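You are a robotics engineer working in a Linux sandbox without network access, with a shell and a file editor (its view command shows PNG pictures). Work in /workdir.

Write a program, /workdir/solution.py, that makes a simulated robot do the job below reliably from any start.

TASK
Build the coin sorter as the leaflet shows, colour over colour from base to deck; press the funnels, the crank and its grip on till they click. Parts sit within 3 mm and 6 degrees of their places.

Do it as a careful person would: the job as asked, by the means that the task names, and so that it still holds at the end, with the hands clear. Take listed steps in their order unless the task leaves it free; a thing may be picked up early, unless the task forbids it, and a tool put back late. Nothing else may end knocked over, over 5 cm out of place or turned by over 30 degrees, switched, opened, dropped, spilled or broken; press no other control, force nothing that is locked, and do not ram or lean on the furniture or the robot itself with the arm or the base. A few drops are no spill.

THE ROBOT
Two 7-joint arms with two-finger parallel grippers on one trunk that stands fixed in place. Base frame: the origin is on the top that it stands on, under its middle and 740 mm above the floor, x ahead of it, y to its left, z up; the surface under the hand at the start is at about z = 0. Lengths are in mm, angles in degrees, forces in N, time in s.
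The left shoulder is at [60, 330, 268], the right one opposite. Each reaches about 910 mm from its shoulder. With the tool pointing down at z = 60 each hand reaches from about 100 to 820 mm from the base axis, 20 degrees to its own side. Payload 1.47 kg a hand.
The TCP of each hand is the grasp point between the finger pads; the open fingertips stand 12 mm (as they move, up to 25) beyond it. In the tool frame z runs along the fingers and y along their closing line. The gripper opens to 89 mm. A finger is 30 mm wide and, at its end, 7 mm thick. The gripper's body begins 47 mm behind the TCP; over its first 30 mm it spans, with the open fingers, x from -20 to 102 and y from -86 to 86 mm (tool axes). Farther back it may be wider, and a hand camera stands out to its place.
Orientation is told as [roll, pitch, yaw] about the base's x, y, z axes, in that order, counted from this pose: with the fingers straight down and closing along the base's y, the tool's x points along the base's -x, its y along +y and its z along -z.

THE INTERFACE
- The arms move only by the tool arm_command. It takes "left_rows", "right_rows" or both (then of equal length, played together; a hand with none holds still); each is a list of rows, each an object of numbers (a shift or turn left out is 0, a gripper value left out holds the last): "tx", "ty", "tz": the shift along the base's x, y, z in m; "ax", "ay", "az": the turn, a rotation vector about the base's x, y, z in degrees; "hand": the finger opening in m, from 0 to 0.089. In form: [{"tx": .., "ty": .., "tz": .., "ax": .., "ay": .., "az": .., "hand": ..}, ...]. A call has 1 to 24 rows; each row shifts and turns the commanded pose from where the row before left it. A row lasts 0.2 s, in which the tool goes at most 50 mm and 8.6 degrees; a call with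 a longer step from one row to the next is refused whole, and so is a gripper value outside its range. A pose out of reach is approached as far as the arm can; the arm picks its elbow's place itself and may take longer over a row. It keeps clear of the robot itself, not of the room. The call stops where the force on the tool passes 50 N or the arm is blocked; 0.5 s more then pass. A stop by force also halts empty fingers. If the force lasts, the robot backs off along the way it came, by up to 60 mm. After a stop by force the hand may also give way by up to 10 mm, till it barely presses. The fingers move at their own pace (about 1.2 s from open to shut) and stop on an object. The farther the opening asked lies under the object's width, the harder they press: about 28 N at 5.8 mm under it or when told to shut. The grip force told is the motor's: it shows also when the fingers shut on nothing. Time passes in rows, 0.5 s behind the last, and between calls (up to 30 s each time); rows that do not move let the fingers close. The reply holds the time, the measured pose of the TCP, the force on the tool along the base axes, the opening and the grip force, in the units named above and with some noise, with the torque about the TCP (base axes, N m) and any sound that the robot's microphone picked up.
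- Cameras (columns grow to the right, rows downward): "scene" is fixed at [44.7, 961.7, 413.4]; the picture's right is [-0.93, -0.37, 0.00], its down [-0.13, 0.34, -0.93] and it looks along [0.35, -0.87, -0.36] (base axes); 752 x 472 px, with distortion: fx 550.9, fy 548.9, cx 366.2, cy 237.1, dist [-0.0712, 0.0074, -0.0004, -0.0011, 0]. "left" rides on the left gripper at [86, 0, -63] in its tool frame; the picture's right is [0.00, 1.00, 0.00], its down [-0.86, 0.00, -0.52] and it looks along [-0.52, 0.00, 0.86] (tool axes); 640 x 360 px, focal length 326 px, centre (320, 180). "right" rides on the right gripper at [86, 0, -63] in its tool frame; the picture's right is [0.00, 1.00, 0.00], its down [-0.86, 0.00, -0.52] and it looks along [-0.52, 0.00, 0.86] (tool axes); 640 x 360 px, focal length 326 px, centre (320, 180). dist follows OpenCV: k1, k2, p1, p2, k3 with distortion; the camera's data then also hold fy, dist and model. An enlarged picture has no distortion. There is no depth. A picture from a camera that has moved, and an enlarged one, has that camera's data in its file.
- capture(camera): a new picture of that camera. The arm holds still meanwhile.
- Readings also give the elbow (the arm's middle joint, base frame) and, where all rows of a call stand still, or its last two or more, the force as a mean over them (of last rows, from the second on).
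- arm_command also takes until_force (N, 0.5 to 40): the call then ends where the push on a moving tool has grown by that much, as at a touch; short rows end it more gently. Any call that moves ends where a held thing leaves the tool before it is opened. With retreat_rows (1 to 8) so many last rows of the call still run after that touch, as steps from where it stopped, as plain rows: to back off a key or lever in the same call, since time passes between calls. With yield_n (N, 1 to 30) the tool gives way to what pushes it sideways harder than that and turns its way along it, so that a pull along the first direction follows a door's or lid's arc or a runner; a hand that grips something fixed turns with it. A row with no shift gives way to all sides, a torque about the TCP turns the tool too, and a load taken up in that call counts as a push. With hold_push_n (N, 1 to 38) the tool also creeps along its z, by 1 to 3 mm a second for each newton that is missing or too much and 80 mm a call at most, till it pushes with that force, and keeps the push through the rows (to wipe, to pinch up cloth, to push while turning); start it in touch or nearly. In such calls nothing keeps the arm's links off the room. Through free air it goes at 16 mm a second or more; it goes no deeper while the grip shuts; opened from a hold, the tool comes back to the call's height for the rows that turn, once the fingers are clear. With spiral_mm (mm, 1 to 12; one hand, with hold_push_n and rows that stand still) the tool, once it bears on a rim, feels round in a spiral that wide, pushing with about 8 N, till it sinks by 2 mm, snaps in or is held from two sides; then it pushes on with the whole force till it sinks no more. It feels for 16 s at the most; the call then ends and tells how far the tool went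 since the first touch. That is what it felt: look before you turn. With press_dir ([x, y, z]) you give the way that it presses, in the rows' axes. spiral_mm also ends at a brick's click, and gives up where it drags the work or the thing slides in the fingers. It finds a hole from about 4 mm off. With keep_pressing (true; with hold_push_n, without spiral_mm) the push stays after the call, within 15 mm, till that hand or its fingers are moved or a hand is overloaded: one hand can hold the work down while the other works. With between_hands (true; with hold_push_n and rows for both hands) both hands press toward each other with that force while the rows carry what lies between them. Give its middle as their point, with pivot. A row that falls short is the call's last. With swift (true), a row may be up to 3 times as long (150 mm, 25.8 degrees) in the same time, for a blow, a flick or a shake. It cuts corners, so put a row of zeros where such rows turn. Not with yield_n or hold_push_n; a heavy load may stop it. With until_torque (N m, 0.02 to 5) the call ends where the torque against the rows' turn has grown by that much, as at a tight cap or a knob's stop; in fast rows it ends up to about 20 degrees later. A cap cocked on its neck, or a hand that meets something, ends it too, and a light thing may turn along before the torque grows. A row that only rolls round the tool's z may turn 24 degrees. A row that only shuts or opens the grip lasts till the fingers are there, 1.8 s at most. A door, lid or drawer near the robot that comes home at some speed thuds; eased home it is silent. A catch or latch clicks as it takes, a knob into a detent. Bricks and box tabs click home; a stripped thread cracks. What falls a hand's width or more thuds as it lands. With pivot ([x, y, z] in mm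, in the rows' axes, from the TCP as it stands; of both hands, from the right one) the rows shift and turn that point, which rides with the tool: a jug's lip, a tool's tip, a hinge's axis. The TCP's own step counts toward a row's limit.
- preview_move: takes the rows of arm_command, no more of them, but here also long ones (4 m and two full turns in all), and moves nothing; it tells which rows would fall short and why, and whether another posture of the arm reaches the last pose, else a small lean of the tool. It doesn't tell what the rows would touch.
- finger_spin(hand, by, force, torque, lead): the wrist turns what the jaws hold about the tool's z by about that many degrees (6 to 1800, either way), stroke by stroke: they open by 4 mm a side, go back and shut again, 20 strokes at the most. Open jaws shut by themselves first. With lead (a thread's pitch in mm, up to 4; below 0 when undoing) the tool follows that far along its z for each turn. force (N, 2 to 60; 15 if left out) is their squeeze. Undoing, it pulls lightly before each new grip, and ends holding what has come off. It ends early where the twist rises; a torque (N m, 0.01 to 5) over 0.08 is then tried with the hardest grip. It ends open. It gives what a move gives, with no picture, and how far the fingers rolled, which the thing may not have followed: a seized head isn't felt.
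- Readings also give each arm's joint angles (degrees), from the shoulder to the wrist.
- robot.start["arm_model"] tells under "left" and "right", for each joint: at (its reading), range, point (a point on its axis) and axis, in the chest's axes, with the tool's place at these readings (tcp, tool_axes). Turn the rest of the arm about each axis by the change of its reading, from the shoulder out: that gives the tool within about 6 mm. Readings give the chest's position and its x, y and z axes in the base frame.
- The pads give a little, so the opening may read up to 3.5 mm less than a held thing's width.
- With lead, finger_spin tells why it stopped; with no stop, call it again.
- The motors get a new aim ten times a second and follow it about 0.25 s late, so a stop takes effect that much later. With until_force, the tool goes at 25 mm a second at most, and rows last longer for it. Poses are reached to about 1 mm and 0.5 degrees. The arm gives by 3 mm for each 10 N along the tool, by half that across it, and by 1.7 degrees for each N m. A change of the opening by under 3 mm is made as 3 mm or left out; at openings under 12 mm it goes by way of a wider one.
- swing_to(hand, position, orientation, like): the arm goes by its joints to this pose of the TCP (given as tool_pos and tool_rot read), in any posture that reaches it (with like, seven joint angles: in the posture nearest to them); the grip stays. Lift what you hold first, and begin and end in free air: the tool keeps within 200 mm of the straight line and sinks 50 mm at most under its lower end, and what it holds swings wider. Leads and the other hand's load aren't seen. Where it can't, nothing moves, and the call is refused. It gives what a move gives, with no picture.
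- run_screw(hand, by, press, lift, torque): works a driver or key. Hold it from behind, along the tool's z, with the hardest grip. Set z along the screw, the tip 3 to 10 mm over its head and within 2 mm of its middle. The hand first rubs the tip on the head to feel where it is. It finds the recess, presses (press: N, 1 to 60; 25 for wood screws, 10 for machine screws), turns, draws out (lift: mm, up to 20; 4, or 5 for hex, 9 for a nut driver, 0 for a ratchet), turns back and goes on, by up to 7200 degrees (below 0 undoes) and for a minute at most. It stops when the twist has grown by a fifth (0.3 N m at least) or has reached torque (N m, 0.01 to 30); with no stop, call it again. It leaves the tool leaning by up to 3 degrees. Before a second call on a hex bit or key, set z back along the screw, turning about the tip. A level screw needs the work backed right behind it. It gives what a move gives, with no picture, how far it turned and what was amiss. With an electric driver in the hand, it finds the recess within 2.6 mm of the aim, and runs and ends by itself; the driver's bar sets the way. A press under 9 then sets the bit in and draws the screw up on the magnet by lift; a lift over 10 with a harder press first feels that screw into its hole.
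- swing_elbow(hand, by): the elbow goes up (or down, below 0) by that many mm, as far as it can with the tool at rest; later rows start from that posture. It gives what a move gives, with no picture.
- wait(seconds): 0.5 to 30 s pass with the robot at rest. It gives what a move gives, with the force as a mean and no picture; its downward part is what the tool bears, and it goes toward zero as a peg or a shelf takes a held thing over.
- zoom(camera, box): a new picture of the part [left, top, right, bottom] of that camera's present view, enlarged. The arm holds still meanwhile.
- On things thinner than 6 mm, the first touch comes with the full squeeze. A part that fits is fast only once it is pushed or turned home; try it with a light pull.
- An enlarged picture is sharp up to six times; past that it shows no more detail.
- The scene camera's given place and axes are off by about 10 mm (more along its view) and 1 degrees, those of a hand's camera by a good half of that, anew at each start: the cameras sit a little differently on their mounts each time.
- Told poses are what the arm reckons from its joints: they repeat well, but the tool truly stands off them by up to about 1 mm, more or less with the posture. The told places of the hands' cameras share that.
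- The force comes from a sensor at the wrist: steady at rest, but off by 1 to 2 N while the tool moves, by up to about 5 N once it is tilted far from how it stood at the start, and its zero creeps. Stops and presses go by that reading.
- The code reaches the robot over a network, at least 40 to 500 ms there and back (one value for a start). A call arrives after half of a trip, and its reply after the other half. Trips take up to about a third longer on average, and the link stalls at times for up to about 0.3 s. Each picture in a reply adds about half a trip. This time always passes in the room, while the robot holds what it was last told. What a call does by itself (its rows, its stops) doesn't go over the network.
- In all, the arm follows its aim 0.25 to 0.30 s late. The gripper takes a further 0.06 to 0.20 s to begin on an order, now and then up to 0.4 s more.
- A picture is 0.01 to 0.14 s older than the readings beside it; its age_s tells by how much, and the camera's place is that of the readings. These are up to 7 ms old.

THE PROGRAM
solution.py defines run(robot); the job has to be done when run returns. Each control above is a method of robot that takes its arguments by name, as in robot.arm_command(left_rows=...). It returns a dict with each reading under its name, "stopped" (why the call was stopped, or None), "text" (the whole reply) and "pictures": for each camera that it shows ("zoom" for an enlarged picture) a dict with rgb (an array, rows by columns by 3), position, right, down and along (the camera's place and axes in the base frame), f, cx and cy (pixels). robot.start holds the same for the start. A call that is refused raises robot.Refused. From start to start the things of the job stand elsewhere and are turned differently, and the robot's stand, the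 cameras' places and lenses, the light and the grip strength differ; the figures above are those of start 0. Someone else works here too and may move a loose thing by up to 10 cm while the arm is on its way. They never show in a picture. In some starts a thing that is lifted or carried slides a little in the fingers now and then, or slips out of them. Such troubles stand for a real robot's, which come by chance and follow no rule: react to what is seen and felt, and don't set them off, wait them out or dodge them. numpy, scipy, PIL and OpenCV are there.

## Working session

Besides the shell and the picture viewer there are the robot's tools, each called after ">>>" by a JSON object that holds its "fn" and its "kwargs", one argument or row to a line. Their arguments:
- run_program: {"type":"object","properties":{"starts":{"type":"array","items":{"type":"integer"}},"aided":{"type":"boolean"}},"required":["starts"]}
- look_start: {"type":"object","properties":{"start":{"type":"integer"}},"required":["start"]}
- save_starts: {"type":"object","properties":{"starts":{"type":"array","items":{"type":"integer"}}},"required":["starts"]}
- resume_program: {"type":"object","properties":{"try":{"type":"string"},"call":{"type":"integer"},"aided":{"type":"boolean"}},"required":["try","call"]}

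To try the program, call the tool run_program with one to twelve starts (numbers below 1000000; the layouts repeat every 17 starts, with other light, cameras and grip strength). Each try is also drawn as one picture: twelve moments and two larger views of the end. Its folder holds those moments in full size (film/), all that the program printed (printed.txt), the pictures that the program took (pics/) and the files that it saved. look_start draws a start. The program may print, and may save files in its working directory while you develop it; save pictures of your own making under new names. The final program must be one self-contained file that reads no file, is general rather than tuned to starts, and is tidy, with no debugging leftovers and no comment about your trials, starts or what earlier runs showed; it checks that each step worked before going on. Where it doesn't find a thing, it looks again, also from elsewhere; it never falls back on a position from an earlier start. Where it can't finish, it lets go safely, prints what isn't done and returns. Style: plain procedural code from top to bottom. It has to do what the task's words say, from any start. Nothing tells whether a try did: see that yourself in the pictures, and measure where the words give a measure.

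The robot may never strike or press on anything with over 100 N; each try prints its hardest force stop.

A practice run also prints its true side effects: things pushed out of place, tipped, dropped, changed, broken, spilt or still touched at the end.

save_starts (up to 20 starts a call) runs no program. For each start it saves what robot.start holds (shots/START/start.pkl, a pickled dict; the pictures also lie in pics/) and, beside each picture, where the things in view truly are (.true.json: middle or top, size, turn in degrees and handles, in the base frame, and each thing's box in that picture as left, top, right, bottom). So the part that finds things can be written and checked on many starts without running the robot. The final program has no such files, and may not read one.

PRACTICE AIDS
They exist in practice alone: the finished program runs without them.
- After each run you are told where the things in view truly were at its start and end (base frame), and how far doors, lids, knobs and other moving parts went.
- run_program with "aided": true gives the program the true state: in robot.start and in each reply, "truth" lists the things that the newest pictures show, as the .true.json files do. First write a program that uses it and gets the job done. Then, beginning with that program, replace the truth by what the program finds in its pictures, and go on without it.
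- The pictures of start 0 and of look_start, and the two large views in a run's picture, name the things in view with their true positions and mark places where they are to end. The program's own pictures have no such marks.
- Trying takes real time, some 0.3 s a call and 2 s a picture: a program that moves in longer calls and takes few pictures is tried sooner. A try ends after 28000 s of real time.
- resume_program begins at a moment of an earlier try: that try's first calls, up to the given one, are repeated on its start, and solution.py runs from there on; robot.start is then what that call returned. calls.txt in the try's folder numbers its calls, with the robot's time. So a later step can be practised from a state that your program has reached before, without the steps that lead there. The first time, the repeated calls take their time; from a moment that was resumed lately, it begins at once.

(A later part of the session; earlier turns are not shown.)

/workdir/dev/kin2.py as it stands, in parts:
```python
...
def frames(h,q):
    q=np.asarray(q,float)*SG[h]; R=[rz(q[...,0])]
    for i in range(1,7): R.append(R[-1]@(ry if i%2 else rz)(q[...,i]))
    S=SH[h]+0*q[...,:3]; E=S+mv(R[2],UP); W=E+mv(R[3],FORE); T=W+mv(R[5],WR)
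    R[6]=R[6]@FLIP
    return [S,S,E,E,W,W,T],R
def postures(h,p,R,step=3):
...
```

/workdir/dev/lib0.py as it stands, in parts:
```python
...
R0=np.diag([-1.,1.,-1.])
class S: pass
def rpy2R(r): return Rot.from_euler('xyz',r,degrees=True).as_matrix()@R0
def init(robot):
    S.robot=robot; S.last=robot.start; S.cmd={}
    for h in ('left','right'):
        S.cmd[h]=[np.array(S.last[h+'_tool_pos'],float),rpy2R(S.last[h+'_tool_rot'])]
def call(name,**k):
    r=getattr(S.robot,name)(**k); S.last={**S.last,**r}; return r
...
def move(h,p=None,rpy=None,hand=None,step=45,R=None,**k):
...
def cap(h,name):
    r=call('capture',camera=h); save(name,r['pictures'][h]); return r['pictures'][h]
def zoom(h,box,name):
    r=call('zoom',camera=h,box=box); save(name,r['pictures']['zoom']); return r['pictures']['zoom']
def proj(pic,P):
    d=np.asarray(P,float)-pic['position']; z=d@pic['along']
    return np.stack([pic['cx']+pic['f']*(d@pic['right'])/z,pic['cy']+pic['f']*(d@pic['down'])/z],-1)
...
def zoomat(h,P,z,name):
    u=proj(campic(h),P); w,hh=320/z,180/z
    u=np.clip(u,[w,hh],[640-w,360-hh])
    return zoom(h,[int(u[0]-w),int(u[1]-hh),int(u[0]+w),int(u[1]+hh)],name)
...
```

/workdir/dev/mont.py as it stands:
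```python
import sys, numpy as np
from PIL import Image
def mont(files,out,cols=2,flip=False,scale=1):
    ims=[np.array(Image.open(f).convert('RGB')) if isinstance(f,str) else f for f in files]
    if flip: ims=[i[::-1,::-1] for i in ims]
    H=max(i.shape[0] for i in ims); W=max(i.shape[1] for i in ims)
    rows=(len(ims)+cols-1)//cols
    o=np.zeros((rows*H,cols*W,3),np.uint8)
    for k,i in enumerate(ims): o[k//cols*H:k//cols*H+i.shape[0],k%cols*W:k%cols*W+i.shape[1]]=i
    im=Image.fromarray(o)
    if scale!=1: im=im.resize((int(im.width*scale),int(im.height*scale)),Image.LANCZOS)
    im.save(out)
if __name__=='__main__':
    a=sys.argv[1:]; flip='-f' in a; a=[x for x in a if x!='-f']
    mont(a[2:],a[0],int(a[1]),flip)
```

>>> {"fn": "run_program", "kwargs": {
  "starts": [1],
  "aided": true
}}

```text
start 1: the program ran to its end; ended at 28 s after 28 calls; force stops 0; side effects: none; picture: runs/005_start1/film.png
truly, at the start (base frame, mm): sorter base middle [286.0, 30.0, 11.0], turned -169.0 degrees; dime sorting tube middle [355.0, -145.0, 40.0], turned -9.0 degrees; cent sorting tube middle [462.0, -158.0, 32.0], turned -5.0 degrees; nickel sorting tube middle [335.0, -334.0, 40.0], turned -90.0 degrees; quarter sorting tube middle [324.0, -228.0, 40.0], turned -24.0 degrees; sorter pillar middle [407.0, -136.0, 64.0], turned -90.0 degrees; sorter pillar middle [407.0, -202.0, 64.0], turned -90.0 degrees; sorter pillar middle [407.0, -268.0, 64.0], turned -90.0 degrees; sorter pillar middle [407.0, -334.0, 64.0], turned -90.0 degrees; sorting deck middle [430.0, 385.0, 37.0], turned -90.0 degrees; hopper ring middle [268.0, 243.0, 26.0], turned -90.0 degrees; star wheel middle [201.0, 380.0, 36.0], turned -5.0 degrees; dime funnel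 middle [263.0, -202.0, 21.0], turned -90.0 degrees; cent funnel middle [172.0, -228.0, 13.0], turned -63.0 degrees; nickel funnel middle [212.0, -132.0, 18.0], turned -115.0 degrees; quarter funnel middle [247.0, -300.0, 21.0], turned -170.0 degrees
truly, at the end (base frame, mm): sorter base middle [286.0, 30.0, 11.0], turned -169.0 degrees; dime sorting tube middle [355.0, -145.0, 40.0], turned -9.0 degrees; cent sorting tube middle [462.0, -158.0, 32.0], turned -5.0 degrees; nickel sorting tube middle [335.0, -334.0, 40.0], turned -90.0 degrees; quarter sorting tube middle [324.0, -228.0, 40.0], turned -24.0 degrees; sorter pillar middle [407.0, -136.0, 64.0], turned -90.0 degrees; sorter pillar middle [407.0, -202.0, 64.0], turned -90.0 degrees; sorter pillar middle [407.0, -268.0, 64.0], turned -90.0 degrees; sorter pillar middle [407.0, -334.0, 64.0], turned -90.0 degrees; sorting deck middle [430.0, 385.0, 37.0], turned -90.0 degrees; hopper ring middle [268.0, 243.0, 26.0], turned -90.0 degrees; star wheel middle [201.0, 380.0, 36.0], turned -5.0 degrees; dime funnel middle [263.0, -202.0, 21.0], turned -90.0 degrees; cent funnel middle [172.0, -228.0, 13.0], turned -63.0 degrees; nickel funnel middle [212.0, -132.0, 18.0], turned -115.0 degrees; quarter funnel middle [247.0, -300.0, 21.0], turned -170.0 degrees
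z': [8.0, 72.0]}, {'name': 'quarter sorting tube', 'centre': [324.0, -228.0, 40.0], 'size': [31.0, 31.0, 64.0], 'yaw': -24.0, 'tilt': 0, 'foot_top_z': [8.0, 72.0]}, {'name': 'sorter pillar', 'centre': [407.0, -136.0, 64.0], 'size': [18.0, 18.0, 110.0], 'yaw': -90.0, 'tilt': 0, 'foot_top_z': [9.0, 119.0]}, {'name': 'sorter pillar', 'centre': [407.0, -202.0, 64.0], 'size': [18.0, 18.0, 110.0], 'yaw': -90.0, 'tilt': 0, 'foot_top_z': [9.0, 119.0]}, {'name': 'sorter pillar', 'centre': [407.0, -268.0, 64.0], 'size': [18.0, 18.0, 110.0], 'yaw': -90.0, 'tilt': 0, 'foot_top_z': [9.0, 119.0]}, {'name': 'sorter pillar', 'centre': [407.0, -334.0, 64.0], 'size': [18.0, 18.0, 110.0], 'yaw': -90.0, 'tilt': 0, 'foot_top_z': [9.0, 119.0]}, {'name': 'sorting deck', 'centre': [430.0, 385.0, 37.0], 'size': [170.0, 170.0, 34.0], 'yaw': -90.0, 'tilt': 0, 'foot_top_z': [20.0, 54.0]}, {'name': 'hopper ring', 'centre': [268.0, 243.0, 26.0], 'size': [126.0, 126.0, 36.0], 'yaw': -90.0, 'tilt': 0, 'foot_top_z': [8.0, 44.0]}, {'name': 'star wheel', 'centre': [201.0, 380.0, 36.0], 'size': [114.0, 114.0, 55.0], 'yaw': -5.0, 'tilt': 0, 'foot_top_z': [8.0, 63.0]}, {'name': 'dime funnel', 'centre': [263.0, -202.0, 21.0], 'size': [44.0, 44.0, 26.0], 'yaw': -90.0, 'tilt': 0, 'foot_top_z': [8.0, 34.0]}, {'name': 'cent funnel', 'centre': [172.0, -228.0, 13.0], 'size': [44.0, 44.0, 26.0], 'yaw': -63.0, 'tilt': 0, 'foot_top_z': [0.0, 26.0]}, {'name': 'nickel funnel', 'centre': [212.0, -132.0, 18.0], 'size': [44.0, 44.0, 26.0], 'yaw': -115.0, 'tilt': 18, 'foot_top_z': [-4.0, 39.0]}, {'name': 'quarter funnel', 'centre': [247.0, -300.0, 21.0], 'size': [44.0, 44.0, 26.0], 'yaw': -170.0, 'tilt': 0, 'foot_top_z': [8.0, 34.0]}], 'pictures': {}}
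time_s: 28.2
left_tool_pos: [461.6, 31.9, 299.3]
left_tool_rot: [0.0, 0.0, 0.0]
left_contact_force: [-0.2, 0.0, -0.2]
left_mean force: [-0.13, 0.11, -0.15]
left_ft_torque: [-0.01, -0.03, 0.0]
left_grip_width: 88.8
left_gripper_force: 0.1
left_joint angles: [23.8, 4.3, 13.3, 100.3, -1.0, 75.6, -142.6]
left_elbow: [122.1, 290.0, 556.0]
right_tool_pos: [400.0, -150.0, 329.7]
right_tool_rot: [0.1, -0.2, 90.0]
right_contact_force: [-0.1, -0.3, 0.1]
right_mean force: [-0.09, -0.29, -0.03]
right_ft_torque: [0.04, -0.02, 0.01]
right_grip_width: 0.0
right_gripper_force: 22.7
right_joint angles: [11.7, -18.9, 13.5, 118.7, 4.6, 79.7, 113.6]
right_elbow: [12.2, -327.0, 562.0]
chest position: [-0.1, 0.1, 268.0]
chest axes: [[1.0, 0.0, 0.0], [0.0, 1.0, 0.0], [0.0, 0.0, 1.0]]
```

```bash
cd /workdir/runs/005_start1; cut -c1-420 printed.txt | head -16
```

```text
SW right [400, -150, 330] from [  52.9  -34.7  -30.4  129.4  -16.8   81.7 -150.4] like [  12.6  -18.8   12.8  118.7    4.2   79.8 -156. ] got [  13.9  -18.8   11.7  118.8    3.7   79.6 -155.5] [400.2, -150.3, 329.5] [-0.1, 0.0, -0.2] [13.1, -330.9, 562.0] None 1.8 time_s: 1.8|left_tool_pos: [461.7, 32.1, 299.2]|left_tool_ro
refused it found no way there; nothing moved
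refused it found no way there; nothing moved
refused it found no way there; nothing moved
SW right [400, -150, 330] from [  13.9  -18.8   11.7  118.8    3.7   79.6 -155.5] like [ 12.6 -18.8  12.8 118.7   4.2  79.8 114. ] got [ 11.6 -18.9  13.5 118.7   4.6  79.7 113.6] [400.1, -150.2, 329.7] [0.1, -0.2, 90.0] [12.2, -327.0, 562.0] None 9.2 time_s: 11.0|left_tool_pos: [461.6, 31.9, 299.3]|left_tool_r
89 88.8 12.0
60 60.1 15.0
44 43.9 17.9
25 24.8 20.6
0 0.0 23.4
{'stopped': None, 'text': "right hand would fall short: row 1 (row 1: the arm would meet the robot's body; short by 138.0 mm and 0.0 degrees; no clear posture reaches the last pose from here)", 'right hand would fall short': "row 1 (row 1: the arm would meet the robot's body; short by 138.0 mm and 0.0 degrees; no clear posture reaches the last pose from here)", 'truth': [{'name': 'sorter base', 'centre': [286.0, 30.0
{'stopped': None, 'text': 'every row is in reach', 'every row is in reach': '', 'truth': [{'name': 'sorter base', 'centre': [286.0, 30.0, 11.0], 'size': [184.0, 184.0, 21.0], 'yaw': -169.0, 'tilt': 0, 'foot_top_z': [0.0, 21.0]}, {'name': 'dime sorting tube', 'centre': [355.0, -145.0, 40.0], 'size': [25.0, 25.0, 64.0], 'yaw': -9.0, 'tilt': 0, 'foot_top_z': [8.0, 72.0]}, {'name': 'cent sorting tube', 'centre': [462.0, 
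{'stopped': None, 'text': 'every row is in reach', 'every row is in reach': '', 'truth': [{'name': 'sorter base', 'centre': [286.0, 30.0, 11.0], 'size': [184.0, 184.0, 21.0], 'yaw': -169.0, 'tilt': 0, 'foot_top_z': [0.0, 21.0]}, {'name': 'dime sorting tube', 'centre': [355.0, -145.0, 40.0], 'size': [25.0, 25.0, 64.0], 'yaw': -9.0, 'tilt': 0, 'foot_top_z': [8.0, 72.0]}, {'name': 'cent sorting tube', 'centre': [462.0, 
time_s: 28.2
left_tool_pos: [461.6, 31.9, 299.3]
left_tool_rot: [0.0, 0.0, 0.0]
```

```bash
cd /workdir; cat dev/lib0.py dev/kin2.py > dev/lib1.py; cat >> dev/lib1.py <<'EOF'
def swing(h,p,R,cost=None):
    q0=np.array(S.last[h+'_joint angles']); t0=S.last['time_s']
    q=postures(h,np.array(p,float),R); O,_=frames(h,q)
    c=np.abs(q-q0)[:,:6].sum(1)+np.maximum(0,-340-O[2][:,1])*5+np.maximum(0,450-O[2][:,2])*5+np.abs(q-q0)[:,6]*.2
    if cost: c=cost(q,O)
    q=q[np.argmin(c)]
    rpy=Rot.from_matrix(R@R0).as_euler('xyz',degrees=True)
    try:
        r=call('swing_to',hand=h,position=[float(x) for x in p],orientation=rpy.tolist(),like=q.tolist())
        if r['stopped']: print('STOP',r['stopped'])
    except S.robot.Refused as e: print('refused',e,h,p,q0,q)
LOG={}
def keep(n,pic): LOG[n]=dict(pic=pic,read={k:v for k,v in S.last.items() if k not in('pictures','truth','text')})
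EOF
cat dev/lib1.py > solution.py; cat >> solution.py <<'EOF'
def run(robot):
    init(robot); np.set_printoptions(precision=1,suppress=True,linewidth=200)
    sc=robot.start['pictures']['scene']
    def sz(n,P,z):
        u=proj(sc,P); w,hh=376/z,236/z; u=np.clip(u,[w,hh],[752-w,472-hh])
        keep(n,zoom('scene',[int(u[0]-w),int(u[1]-hh),int(u[0]+w),int(u[1]+hh)],n))
    def za(h,P,z,n): keep(n,zoomat(h,P,z,n))
    P=np.array([300,420,200.])
    swing('left',P,rpy2R([0,0,25])); sz('side',P+[0,0,90],1.5)
    keep('arm1',cap('scene','arm1'))
    swing('left',P,rpy2R([0,0,115]))
    for w in (89,44,0):
        call('arm_command',left_rows=[dict(hand=w/1e3)]); sz(f'front{w}',P+[0,0,60],2)
    call('arm_command',left_rows=[dict(hand=.089)])
    B=np.array([345,90,21.])
    for k,(yaw,z) in enumerate([(100,130),(100,260),(220,260),(220,130),(0,130),(0,260)]):
        swing('left',[345,90,z],rpy2R([0,0,yaw])); za('left',B,1.5 if z<200 else 2.3,f'L{k}')
    keep('Lopen',cap('left','Lopen'))
    for n,P,zs in [('deck',[430,435,26],[(170,1.1)]),('crank',[420,290,18],[(100,2.5)]),('star',[222,480,30],[(150,1.6)]),('ring',[268,293,30],[(150,1.4)]),('grip',[508,38,9],[(130,5)])]:
        for yaw in ((0,90,200) if n!='grip' else (0,60,-50)):
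            for z,m in zs:
                move('left',[*S.last['left_tool_pos'][:2],220])
                swing('left',[P[0]-(25 if n=='grip' else 0),P[1],220],rpy2R([0,0,yaw])); move('left',[P[0]-(25 if n=='grip' else 0),P[1],z]); za('left',P,m,f'{n}{yaw}')
    move('left',[*S.last['left_tool_pos'][:2],280]); swing('left',[350,400,300],rpy2R([0,0,60]))
    for k,(yaw,z) in enumerate([(0,260),(0,130),(110,130),(110,260),(220,260),(220,130)]):
        swing('right',[345,90,z],rpy2R([0,0,yaw])); za('right',B,1.5 if z<200 else 2.3,f'R{k}')
    move('right',[345,90,260])
    for n,P,m in [('dime',[360,-58,45],3),('pillar',[407,-86,75],1.8),('funnel',[257,-138,22],4),('qfunnel',[166,-239,14],4),('cent',[464,-150,35],3)]:
        for yaw in (170,90):
            swing('right',[P[0],P[1],170],rpy2R([0,0,yaw])); za('right',P,m,f'{n}{yaw}')
    swing('right',[364+86,-124,200],rpy2R([0,0,0])); za('right',[364,-124,50],4,'into')
    pickle.dump(LOG,open('log.pkl','wb'))
EOF
```

```text
(no output)
```

>>> {"fn": "run_program", "kwargs": {
  "starts": [0]
}}

```text
start 0: the program ran to its end; ended at 207 s after 121 calls; force stops 0; side effects: none; picture: runs/006_start0/film.png
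truly, at the start (base frame, mm): sorter base middle [345.0, 90.0, 11.0], turned -90.0 degrees; dime sorting tube middle [360.0, -58.0, 40.0], turned 50.0 degrees; cent sorting tube middle [464.0, -150.0, 32.0], turned 115.0 degrees; nickel sorting tube middle [335.0, -284.0, 40.0], turned -90.0 degrees; quarter sorting tube middle [364.0, -124.0, 40.0], turned 73.0 degrees; sorter pillar middle [407.0, -86.0, 64.0], turned -90.0 degrees; sorter pillar middle [407.0, -152.0, 64.0], turned -90.0 degrees; sorter pillar middle [407.0, -218.0, 64.0], turned -90.0 degrees; sorter pillar middle [407.0, -284.0, 64.0], turned -90.0 degrees; sorting deck middle [430.0, 435.0, 37.0], turned -90.0 degrees; hopper ring middle [268.0, 293.0, 26.0], turned -90.0 degrees; star wheel middle [222.0, 480.0, 36.0], turned -18.0 degrees; dime funnel middle [257.0, -138.0, 21.0], turned -147.0 degrees; cent funnel middle [273.0, -282.0, 21.0], turned -18.0 degrees; nickel funnel middle [251.0, -64.0, 21.0], turned -166.0 degrees; quarter funnel middle [166.0, -239.0, 13.0], turned -166.0 degrees
truly, at the end (base frame, mm): sorter base middle [345.0, 90.0, 11.0], turned -90.0 degrees; dime sorting tube middle [360.0, -58.0, 40.0], turned 50.0 degrees; cent sorting tube middle [464.0, -150.0, 32.0], turned 115.0 degrees; nickel sorting tube middle [335.0, -284.0, 40.0], turned -90.0 degrees; quarter sorting tube middle [364.0, -124.0, 40.0], turned 73.0 degrees; sorter pillar middle [407.0, -86.0, 64.0], turned -90.0 degrees; sorter pillar middle [407.0, -152.0, 64.0], turned -90.0 degrees; sorter pillar middle [407.0, -218.0, 64.0], turned -90.0 degrees; sorter pillar middle [407.0, -284.0, 64.0], turned -90.0 degrees; sorting deck middle [430.0, 435.0, 37.0], turned -90.0 degrees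; hopper ring middle [268.0, 293.0, 26.0], turned -90.0 degrees; star wheel middle [222.0, 480.0, 36.0], turned -18.0 degrees; dime funnel middle [257.0, -138.0, 21.0], turned -147.0 degrees; cent funnel middle [273.0, -282.0, 21.0], turned -18.0 degrees; nickel funnel middle [251.0, -64.0, 21.0], turned -166.0 degrees; quarter funnel middle [166.0, -239.0, 13.0], turned -166.0 degrees
refused it found no way there; nothing moved right [166, -239, 170] [ 10.2 -42.7  32.5 157.9  24.5  62.1 113.4] [ -34.9  -55.2   39.5  160.6 -146.4  -70.8  168. ]
refused it found no way there; nothing moved right [166, -239, 170] [ 10.2 -42.7  32.5 157.9  24.5  62.1 113.4] [  -9.   -40.8   28.8  157.8 -158.9  -61.   -87. ]
```

```bash
cd /workdir/runs/006_start0; python3 ../../dev/mont.py /tmp/a.png 2 side.png front89.png front44.png front0.png;  python3 ../../dev/mont.py /tmp/b.png 2 L0.png L1.png Lopen.png deck90.png crank90.png star0.png ring0.png grip0.png
```

```text
(no output)
```

View /tmp/a.png

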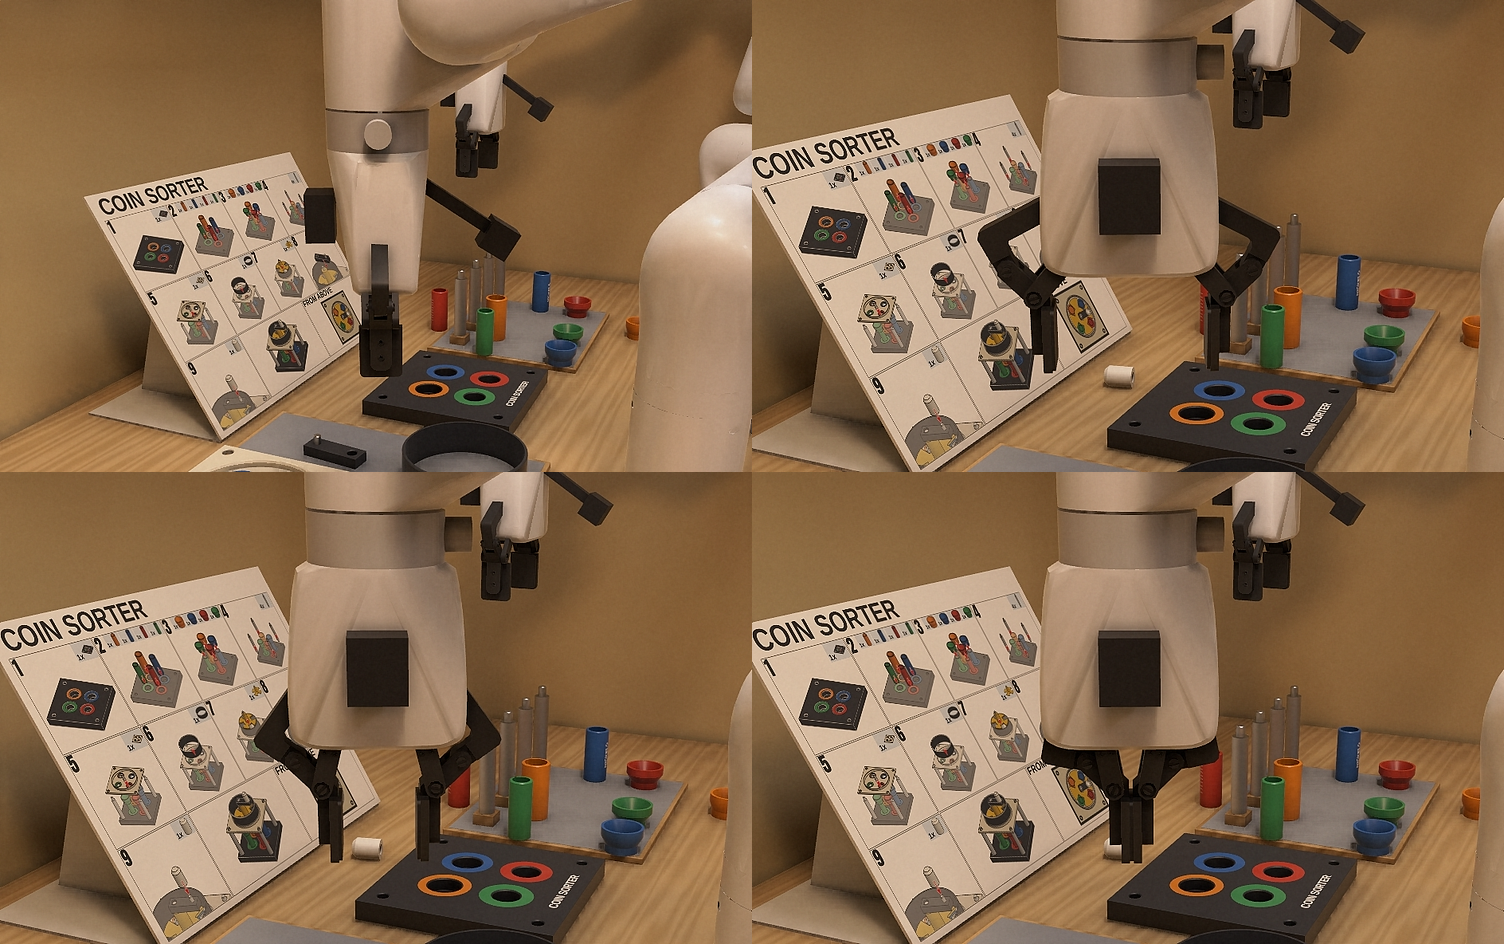

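View /tmp/b.png

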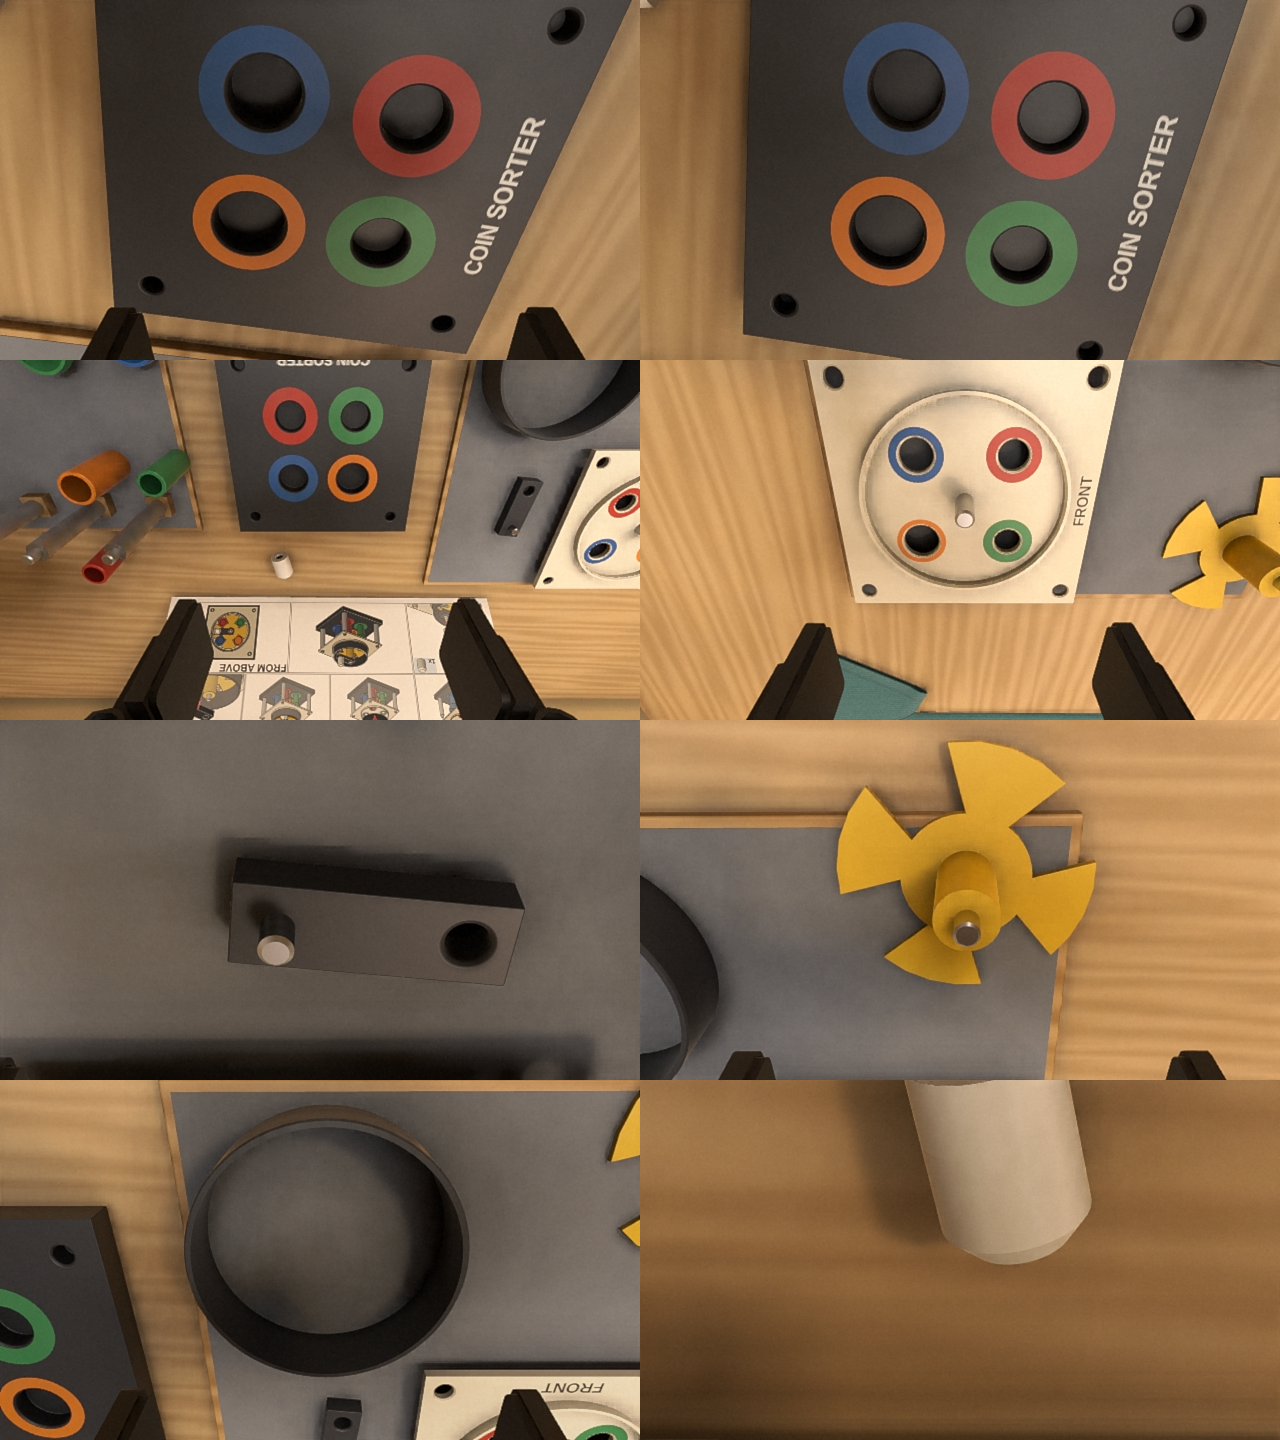

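```bash
cd /workdir; cat > dev/meas.py <<'EOF'
import numpy as np, cv2, pickle
from scipy.spatial.transform import Rotation as Rot
from scipy.optimize import least_squares
from PIL import Image
np.set_printoptions(precision=2,suppress=True,linewidth=200)
def cam(p,d):
    R=np.c_[p['right'],p['down'],p['along']]
    return p['position']+R@d[:3], R@Rot.from_rotvec(d[3:6],degrees=True).as_matrix()
def proj(p,d,X):
    c,R=cam(p,d); Y=(X-c)@R; f=p['f']*(1+(d[6] if len(d)>6 else 0)/100)
    return Y[...,:2]/Y[...,2:]*f+[p['cx']-.5,p['cy']-.5]
def samp(im,uv):
    sh=uv.shape[:-1]; uv=uv.reshape(1,-1,2).astype(np.float32)
    if uv.shape[1]>30000: return np.concatenate([samp(im,u) for u in np.array_split(uv[0],uv.shape[1]//30000+1)]).reshape(sh+(-1,))
    return cv2.remap(im,uv,None,cv2.INTER_LINEAR,borderMode=cv2.BORDER_REPLICATE).reshape(sh+(-1,))
def circ(c,r,n=72,a0=0,a1=360):
    a=np.radians(np.linspace(a0,a1,n,endpoint=False)); X=np.c_[np.cos(a),np.sin(a),0*a]
    return c+r*X, np.c_[-X[:,1],X[:,0],0*a]
def line(a,b,n=20):
    a,b=np.array(a,float),np.array(b,float); t=np.linspace(.08,.92,n)[:,None]
    return a+t*(b-a), np.tile((b-a)/np.linalg.norm(b-a),(n,1))
def cat(L): return np.concatenate([l[0] for l in L]),np.concatenate([l[1] for l in L])
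def find(p,d,X,T,w):
    im=p.setdefault('f32',cv2.GaussianBlur(p['rgb'].astype(np.float32),(0,0),.8))
    u=proj(p,d,X); t=proj(p,d,X+T*.1)-u; t/=np.linalg.norm(t,axis=1)[:,None]; n=np.c_[t[:,1],-t[:,0]]
    s=np.arange(-w-1,w+1.01,.5); v=sum(samp(im,u[:,None]+s[None,:,None]*n[:,None]+k*t[:,None]) for k in(-1.5,0,1.5))
    g=np.linalg.norm(v[:,2:]-v[:,:-2],axis=2); s=s[1:-1]
    k=np.clip(g.argmax(1),1,len(s)-2); i=np.arange(len(u)); a,b,c=g[i,k-1],g[i,k],g[i,k+1]
    o=s[k]+.5*np.clip(.5*(a-c)/np.minimum(a-2*b+c,-1e-6),-1,1)
    ok=(u[:,0]>5)&(u[:,0]<635)&(u[:,1]>5)&(u[:,1]<355)&(b>6)
    return u+o[:,None]*n,n,ok
def fit(pics,model,x0,ws=(8,4,2,2),prior=None):
    # model(x,k)->(d,X,T)
    x=np.array(x0,float)
    for w in ws:
        obs=[find(p,*model(x,k),w) for k,p in enumerate(pics)]
        def res(x):
            r=[(((proj(p,*model(x,k)[:2])-u)*n).sum(1))[ok] for k,(p,(u,n,ok)) in enumerate(zip(pics,obs))]
            return np.concatenate(r+([prior(x)] if prior else []))
        s=least_squares(res,x,loss='cauchy',f_scale=w/4); x=s.x
    return x,np.median(abs(s.fun))
def draw(p,d,X,col=(0,255,255),im=None,k=2):
    if im is None: im=cv2.resize(np.clip(p['rgb']*1.0,0,255).astype(np.uint8),None,fx=k,fy=k,interpolation=cv2.INTER_CUBIC)
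    for u in (proj(p,d,X)+.5)*k-.5: cv2.circle(im,(int(u[0]*16),int(u[1]*16)),10,col,-1,cv2.LINE_AA,4)
    return im
def blobs(p):
    h=cv2.cvtColor(cv2.GaussianBlur(p['rgb'],(0,0),1.5),cv2.COLOR_RGB2HSV).astype(int); H,Sa=h[...,0],h[...,1]
    out={}
    for n,m in dict(green=(H>35)&(H<80)&(Sa>70),blue=(H>95)&(H<125)&(Sa>60),red=((H<6)|(H>170))&(Sa>120)).items():
        N,L,st,ce=cv2.connectedComponentsWithStats(m.astype(np.uint8)); k=1+st[1:,4].argmax(); out[n]=st[k,:2]+st[k,2:4]/2
    return out
def back(p,d,u,z):
    c,R=cam(p,d); r=R@[(u[0]+.5-p['cx'])/p['f'],(u[1]+.5-p['cy'])/p['f'],1]; return c+r*(z-c[2])/r[2]
EOF
cat > dev/m1.py <<'EOF'
from meas import *
L=pickle.load(open('../runs/006_start0/log.pkl','rb'))
out={}
for h in 'LR':
    pics=[L[f'{h}{k}']['pic'] for k in range(6)]
    B=[blobs(p) for p in pics]
    off=dict(green=(-1,1),red=(-1,-1),blue=(1,-1),orange=(1,1))
    def res(x): return np.concatenate([proj(p,x[:6],np.array([x[6]+x[8]*off[c][0],x[7]+x[8]*off[c][1],21]))-b[c] for p,b in zip(pics,B) for c in b])
    s=least_squares(res,[0]*6+[345,90,28],loss='soft_l1'); print(h,s.x,np.median(abs(s.fun)))
    def model(x,k):
        R=Rot.from_euler('z',x[8],degrees=True).as_matrix(); c=np.r_[x[6:8],x[11]]
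        X,T=cat([circ(np.r_[np.array(o)*x[9],0],x[10]) for o in off.values()]); return np.r_[x[:6],x[12]],X@R.T+c,T@R.T
    for pr in (lambda x:[(x[11]-21)*100,x[12]*1000],lambda x:[(x[11]-21)*100],):
        x,e=fit(pics,model,list(s.x[:8])+[0,s.x[8],23.5,21,0],prior=pr); print(x,e)
        out.setdefault(h,x)
    x=out[h]
    for k,p in enumerate(pics):
        y,e=fit([p],lambda y,k:model(np.r_[x[:6],y[:3],x[9:11],y[3],0],k),np.r_[x[6:9],21],ws=(3,2)); print('  ',k,y,round(e,2),L[f'{h}{k}']['read'][('left' if h=='L' else 'right')+'_joint angles'])
pickle.dump(out,open('cal0.pkl','wb'))
EOF
cd dev; python3 m1.py
```

```text
L [ -2.63   3.25 -13.32  -0.39  -0.08   0.08 344.43  88.53  30.08] 0.10635502196083735
[  5.83   1.11 -13.68  -0.65  -2.72   4.36 344.31  88.57  -4.98  30.02  25.03  21.    -0.  ] 0.11300361659353884
[  5.8    1.11 -13.67  -0.65  -2.71   4.35 344.31  88.57  -4.96  30.02  25.04  21.    -0.01] 0.11252449540797527
   0 [344.19  88.66  -4.97  20.99] 0.06 [57.4, -10.4, -17.3, 145.3, -4.3, 44.7, -36.6]
   1 [344.34  88.57  -4.99  20.96] 0.06 [52.5, -20.4, -11.0, 131.7, -4.0, 68.2, -36.3]
   2 [344.35  88.54  -4.98  20.87] 0.06 [49.9, -20.1, -8.6, 131.6, -3.3, 68.3, 82.9]
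   3 [344.27  88.57  -5.    20.88] 0.07 [43.2, -10.1, -3.0, 145.3, -0.8, 44.8, 80.6]
   4 [344.16  88.52  -4.96  21.15] 0.06 [50.2, -10.2, -10.2, 145.4, -2.2, 44.7, -138.2]
   5 [344.33  88.55  -4.99  21.13] 0.06 [46.3, -20.1, -5.5, 131.7, -2.0, 68.1, -138.1]
R [ -0.24   0.46  -9.47   0.39   0.45  -0.01 346.62  89.78  29.92] 0.6194806515810853
[ 41.37   5.61  -7.31  -0.21 -12.93  22.1  346.32  89.66 -25.86  30.07  25.03  21.     0.  ] 0.43621818476162905
[ 42.22   6.26  -7.53  -0.13 -13.22  22.62 346.32  89.66 -26.45  30.01  24.98  21.     0.4 ] 0.42172951959980276
   0 [346.36  89.63 -25.86  21.34] 0.08 [65.2, 6.3, -9.7, 104.1, 1.0, 69.7, -125.0]
   1 [345.78  90.07 -25.79  21.18] 0.1 [63.1, 14.0, -7.7, 116.7, 2.6, 49.5, -126.1]
   2 [346.05  90.08 -25.78  21.09] 0.06 [67.7, 14.1, -12.4, 116.6, 3.6, 49.6, 123.3]
   3 [346.44  89.55 -25.85  20.74] 0.05 [52.3, 6.1, 3.8, 104.3, -0.5, 69.6, 126.3]
   4 [346.56  88.49 -25.92  20.95] 0.08 [59.6, 6.4, -4.0, 104.0, 0.6, 69.8, 15.5]
   5 [346.27  89.78 -25.87  21.  ] 0.1 [58.3, 14.0, -2.7, 116.3, 1.1, 50.0, 15.1]
```

```bash
cd /workdir/dev; cat > m2.py <<'EOF'
from meas import *
from mont import mont
L=pickle.load(open('../runs/006_start0/log.pkl','rb'))
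cal={}
off=dict(green=(-1,1),red=(-1,-1),blue=(1,-1),orange=(1,1))
for h,x0,ks in (('L',[-2.63,3.25,-13.32,-.39,-.08,.08,344.4,88.5],range(6)),('R',[-.24,.46,-9.47,.39,.45,0,346.6,89.8],(0,1,2,3,5))):
    pics=[L[f'{h}{k}']['pic'] for k in ks]
    def model(x,k):
        X,T=cat([circ(np.r_[np.array(o)*30,0],25) for o in off.values()]); return x[:6],X+np.r_[x[6:8],21],T
    x,e=fit(pics,model,x0); print(x,e); cal[h]=x
pickle.dump(cal,open('cal0.pkl','wb'))
def rect(p,d,c,z,half,res,yaw=0):
    g=np.arange(-half,half,res); A,B=np.meshgrid(g,g); R=Rot.from_euler('z',yaw,degrees=True).as_matrix()
    X=np.stack([-B,-A,0*A],-1)@R.T+np.r_[c,z]
    im=samp(p['rgb'],proj(p,d,X)); im=(255*(im/im.max())**.6).astype(np.uint8).copy()
    for t in np.arange(-100,101,10):
        k=int(round((t+half)/res)); im[k:k+1,::4]=(0,255,255) if t else (255,0,0); im[::4,k:k+1]=(0,255,255) if t else (255,0,0)
    return im
if __name__=='__main__':
    d=cal['L'][:6]
    mont([rect(L['L1']['pic'],d,cal['L'][6:8],21,100,.3),rect(L['deck90']['pic'],d,[429.5,434],26,100,.3),
          rect(L['star0']['pic'],d,[222,479],12,100,.3),rect(L['crank90']['pic'],d,[416,289],18,50,.15)],'/tmp/a.png')
    import os; os.chdir('../runs/006_start0'); mont(['into.png','pillar170.png','funnel90.png','dime90.png','grip60.png','crank200.png'],'/tmp/b.png')
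EOF
python3 m2.py
```

```text
[ -2.26   1.05 -13.51  -0.63  -0.12   0.11 344.3   88.55] 0.12744273771843437
[ -0.77  -2.63 -11.67  -0.19   0.65   0.09 346.12  90.  ] 0.1859989811018854
```

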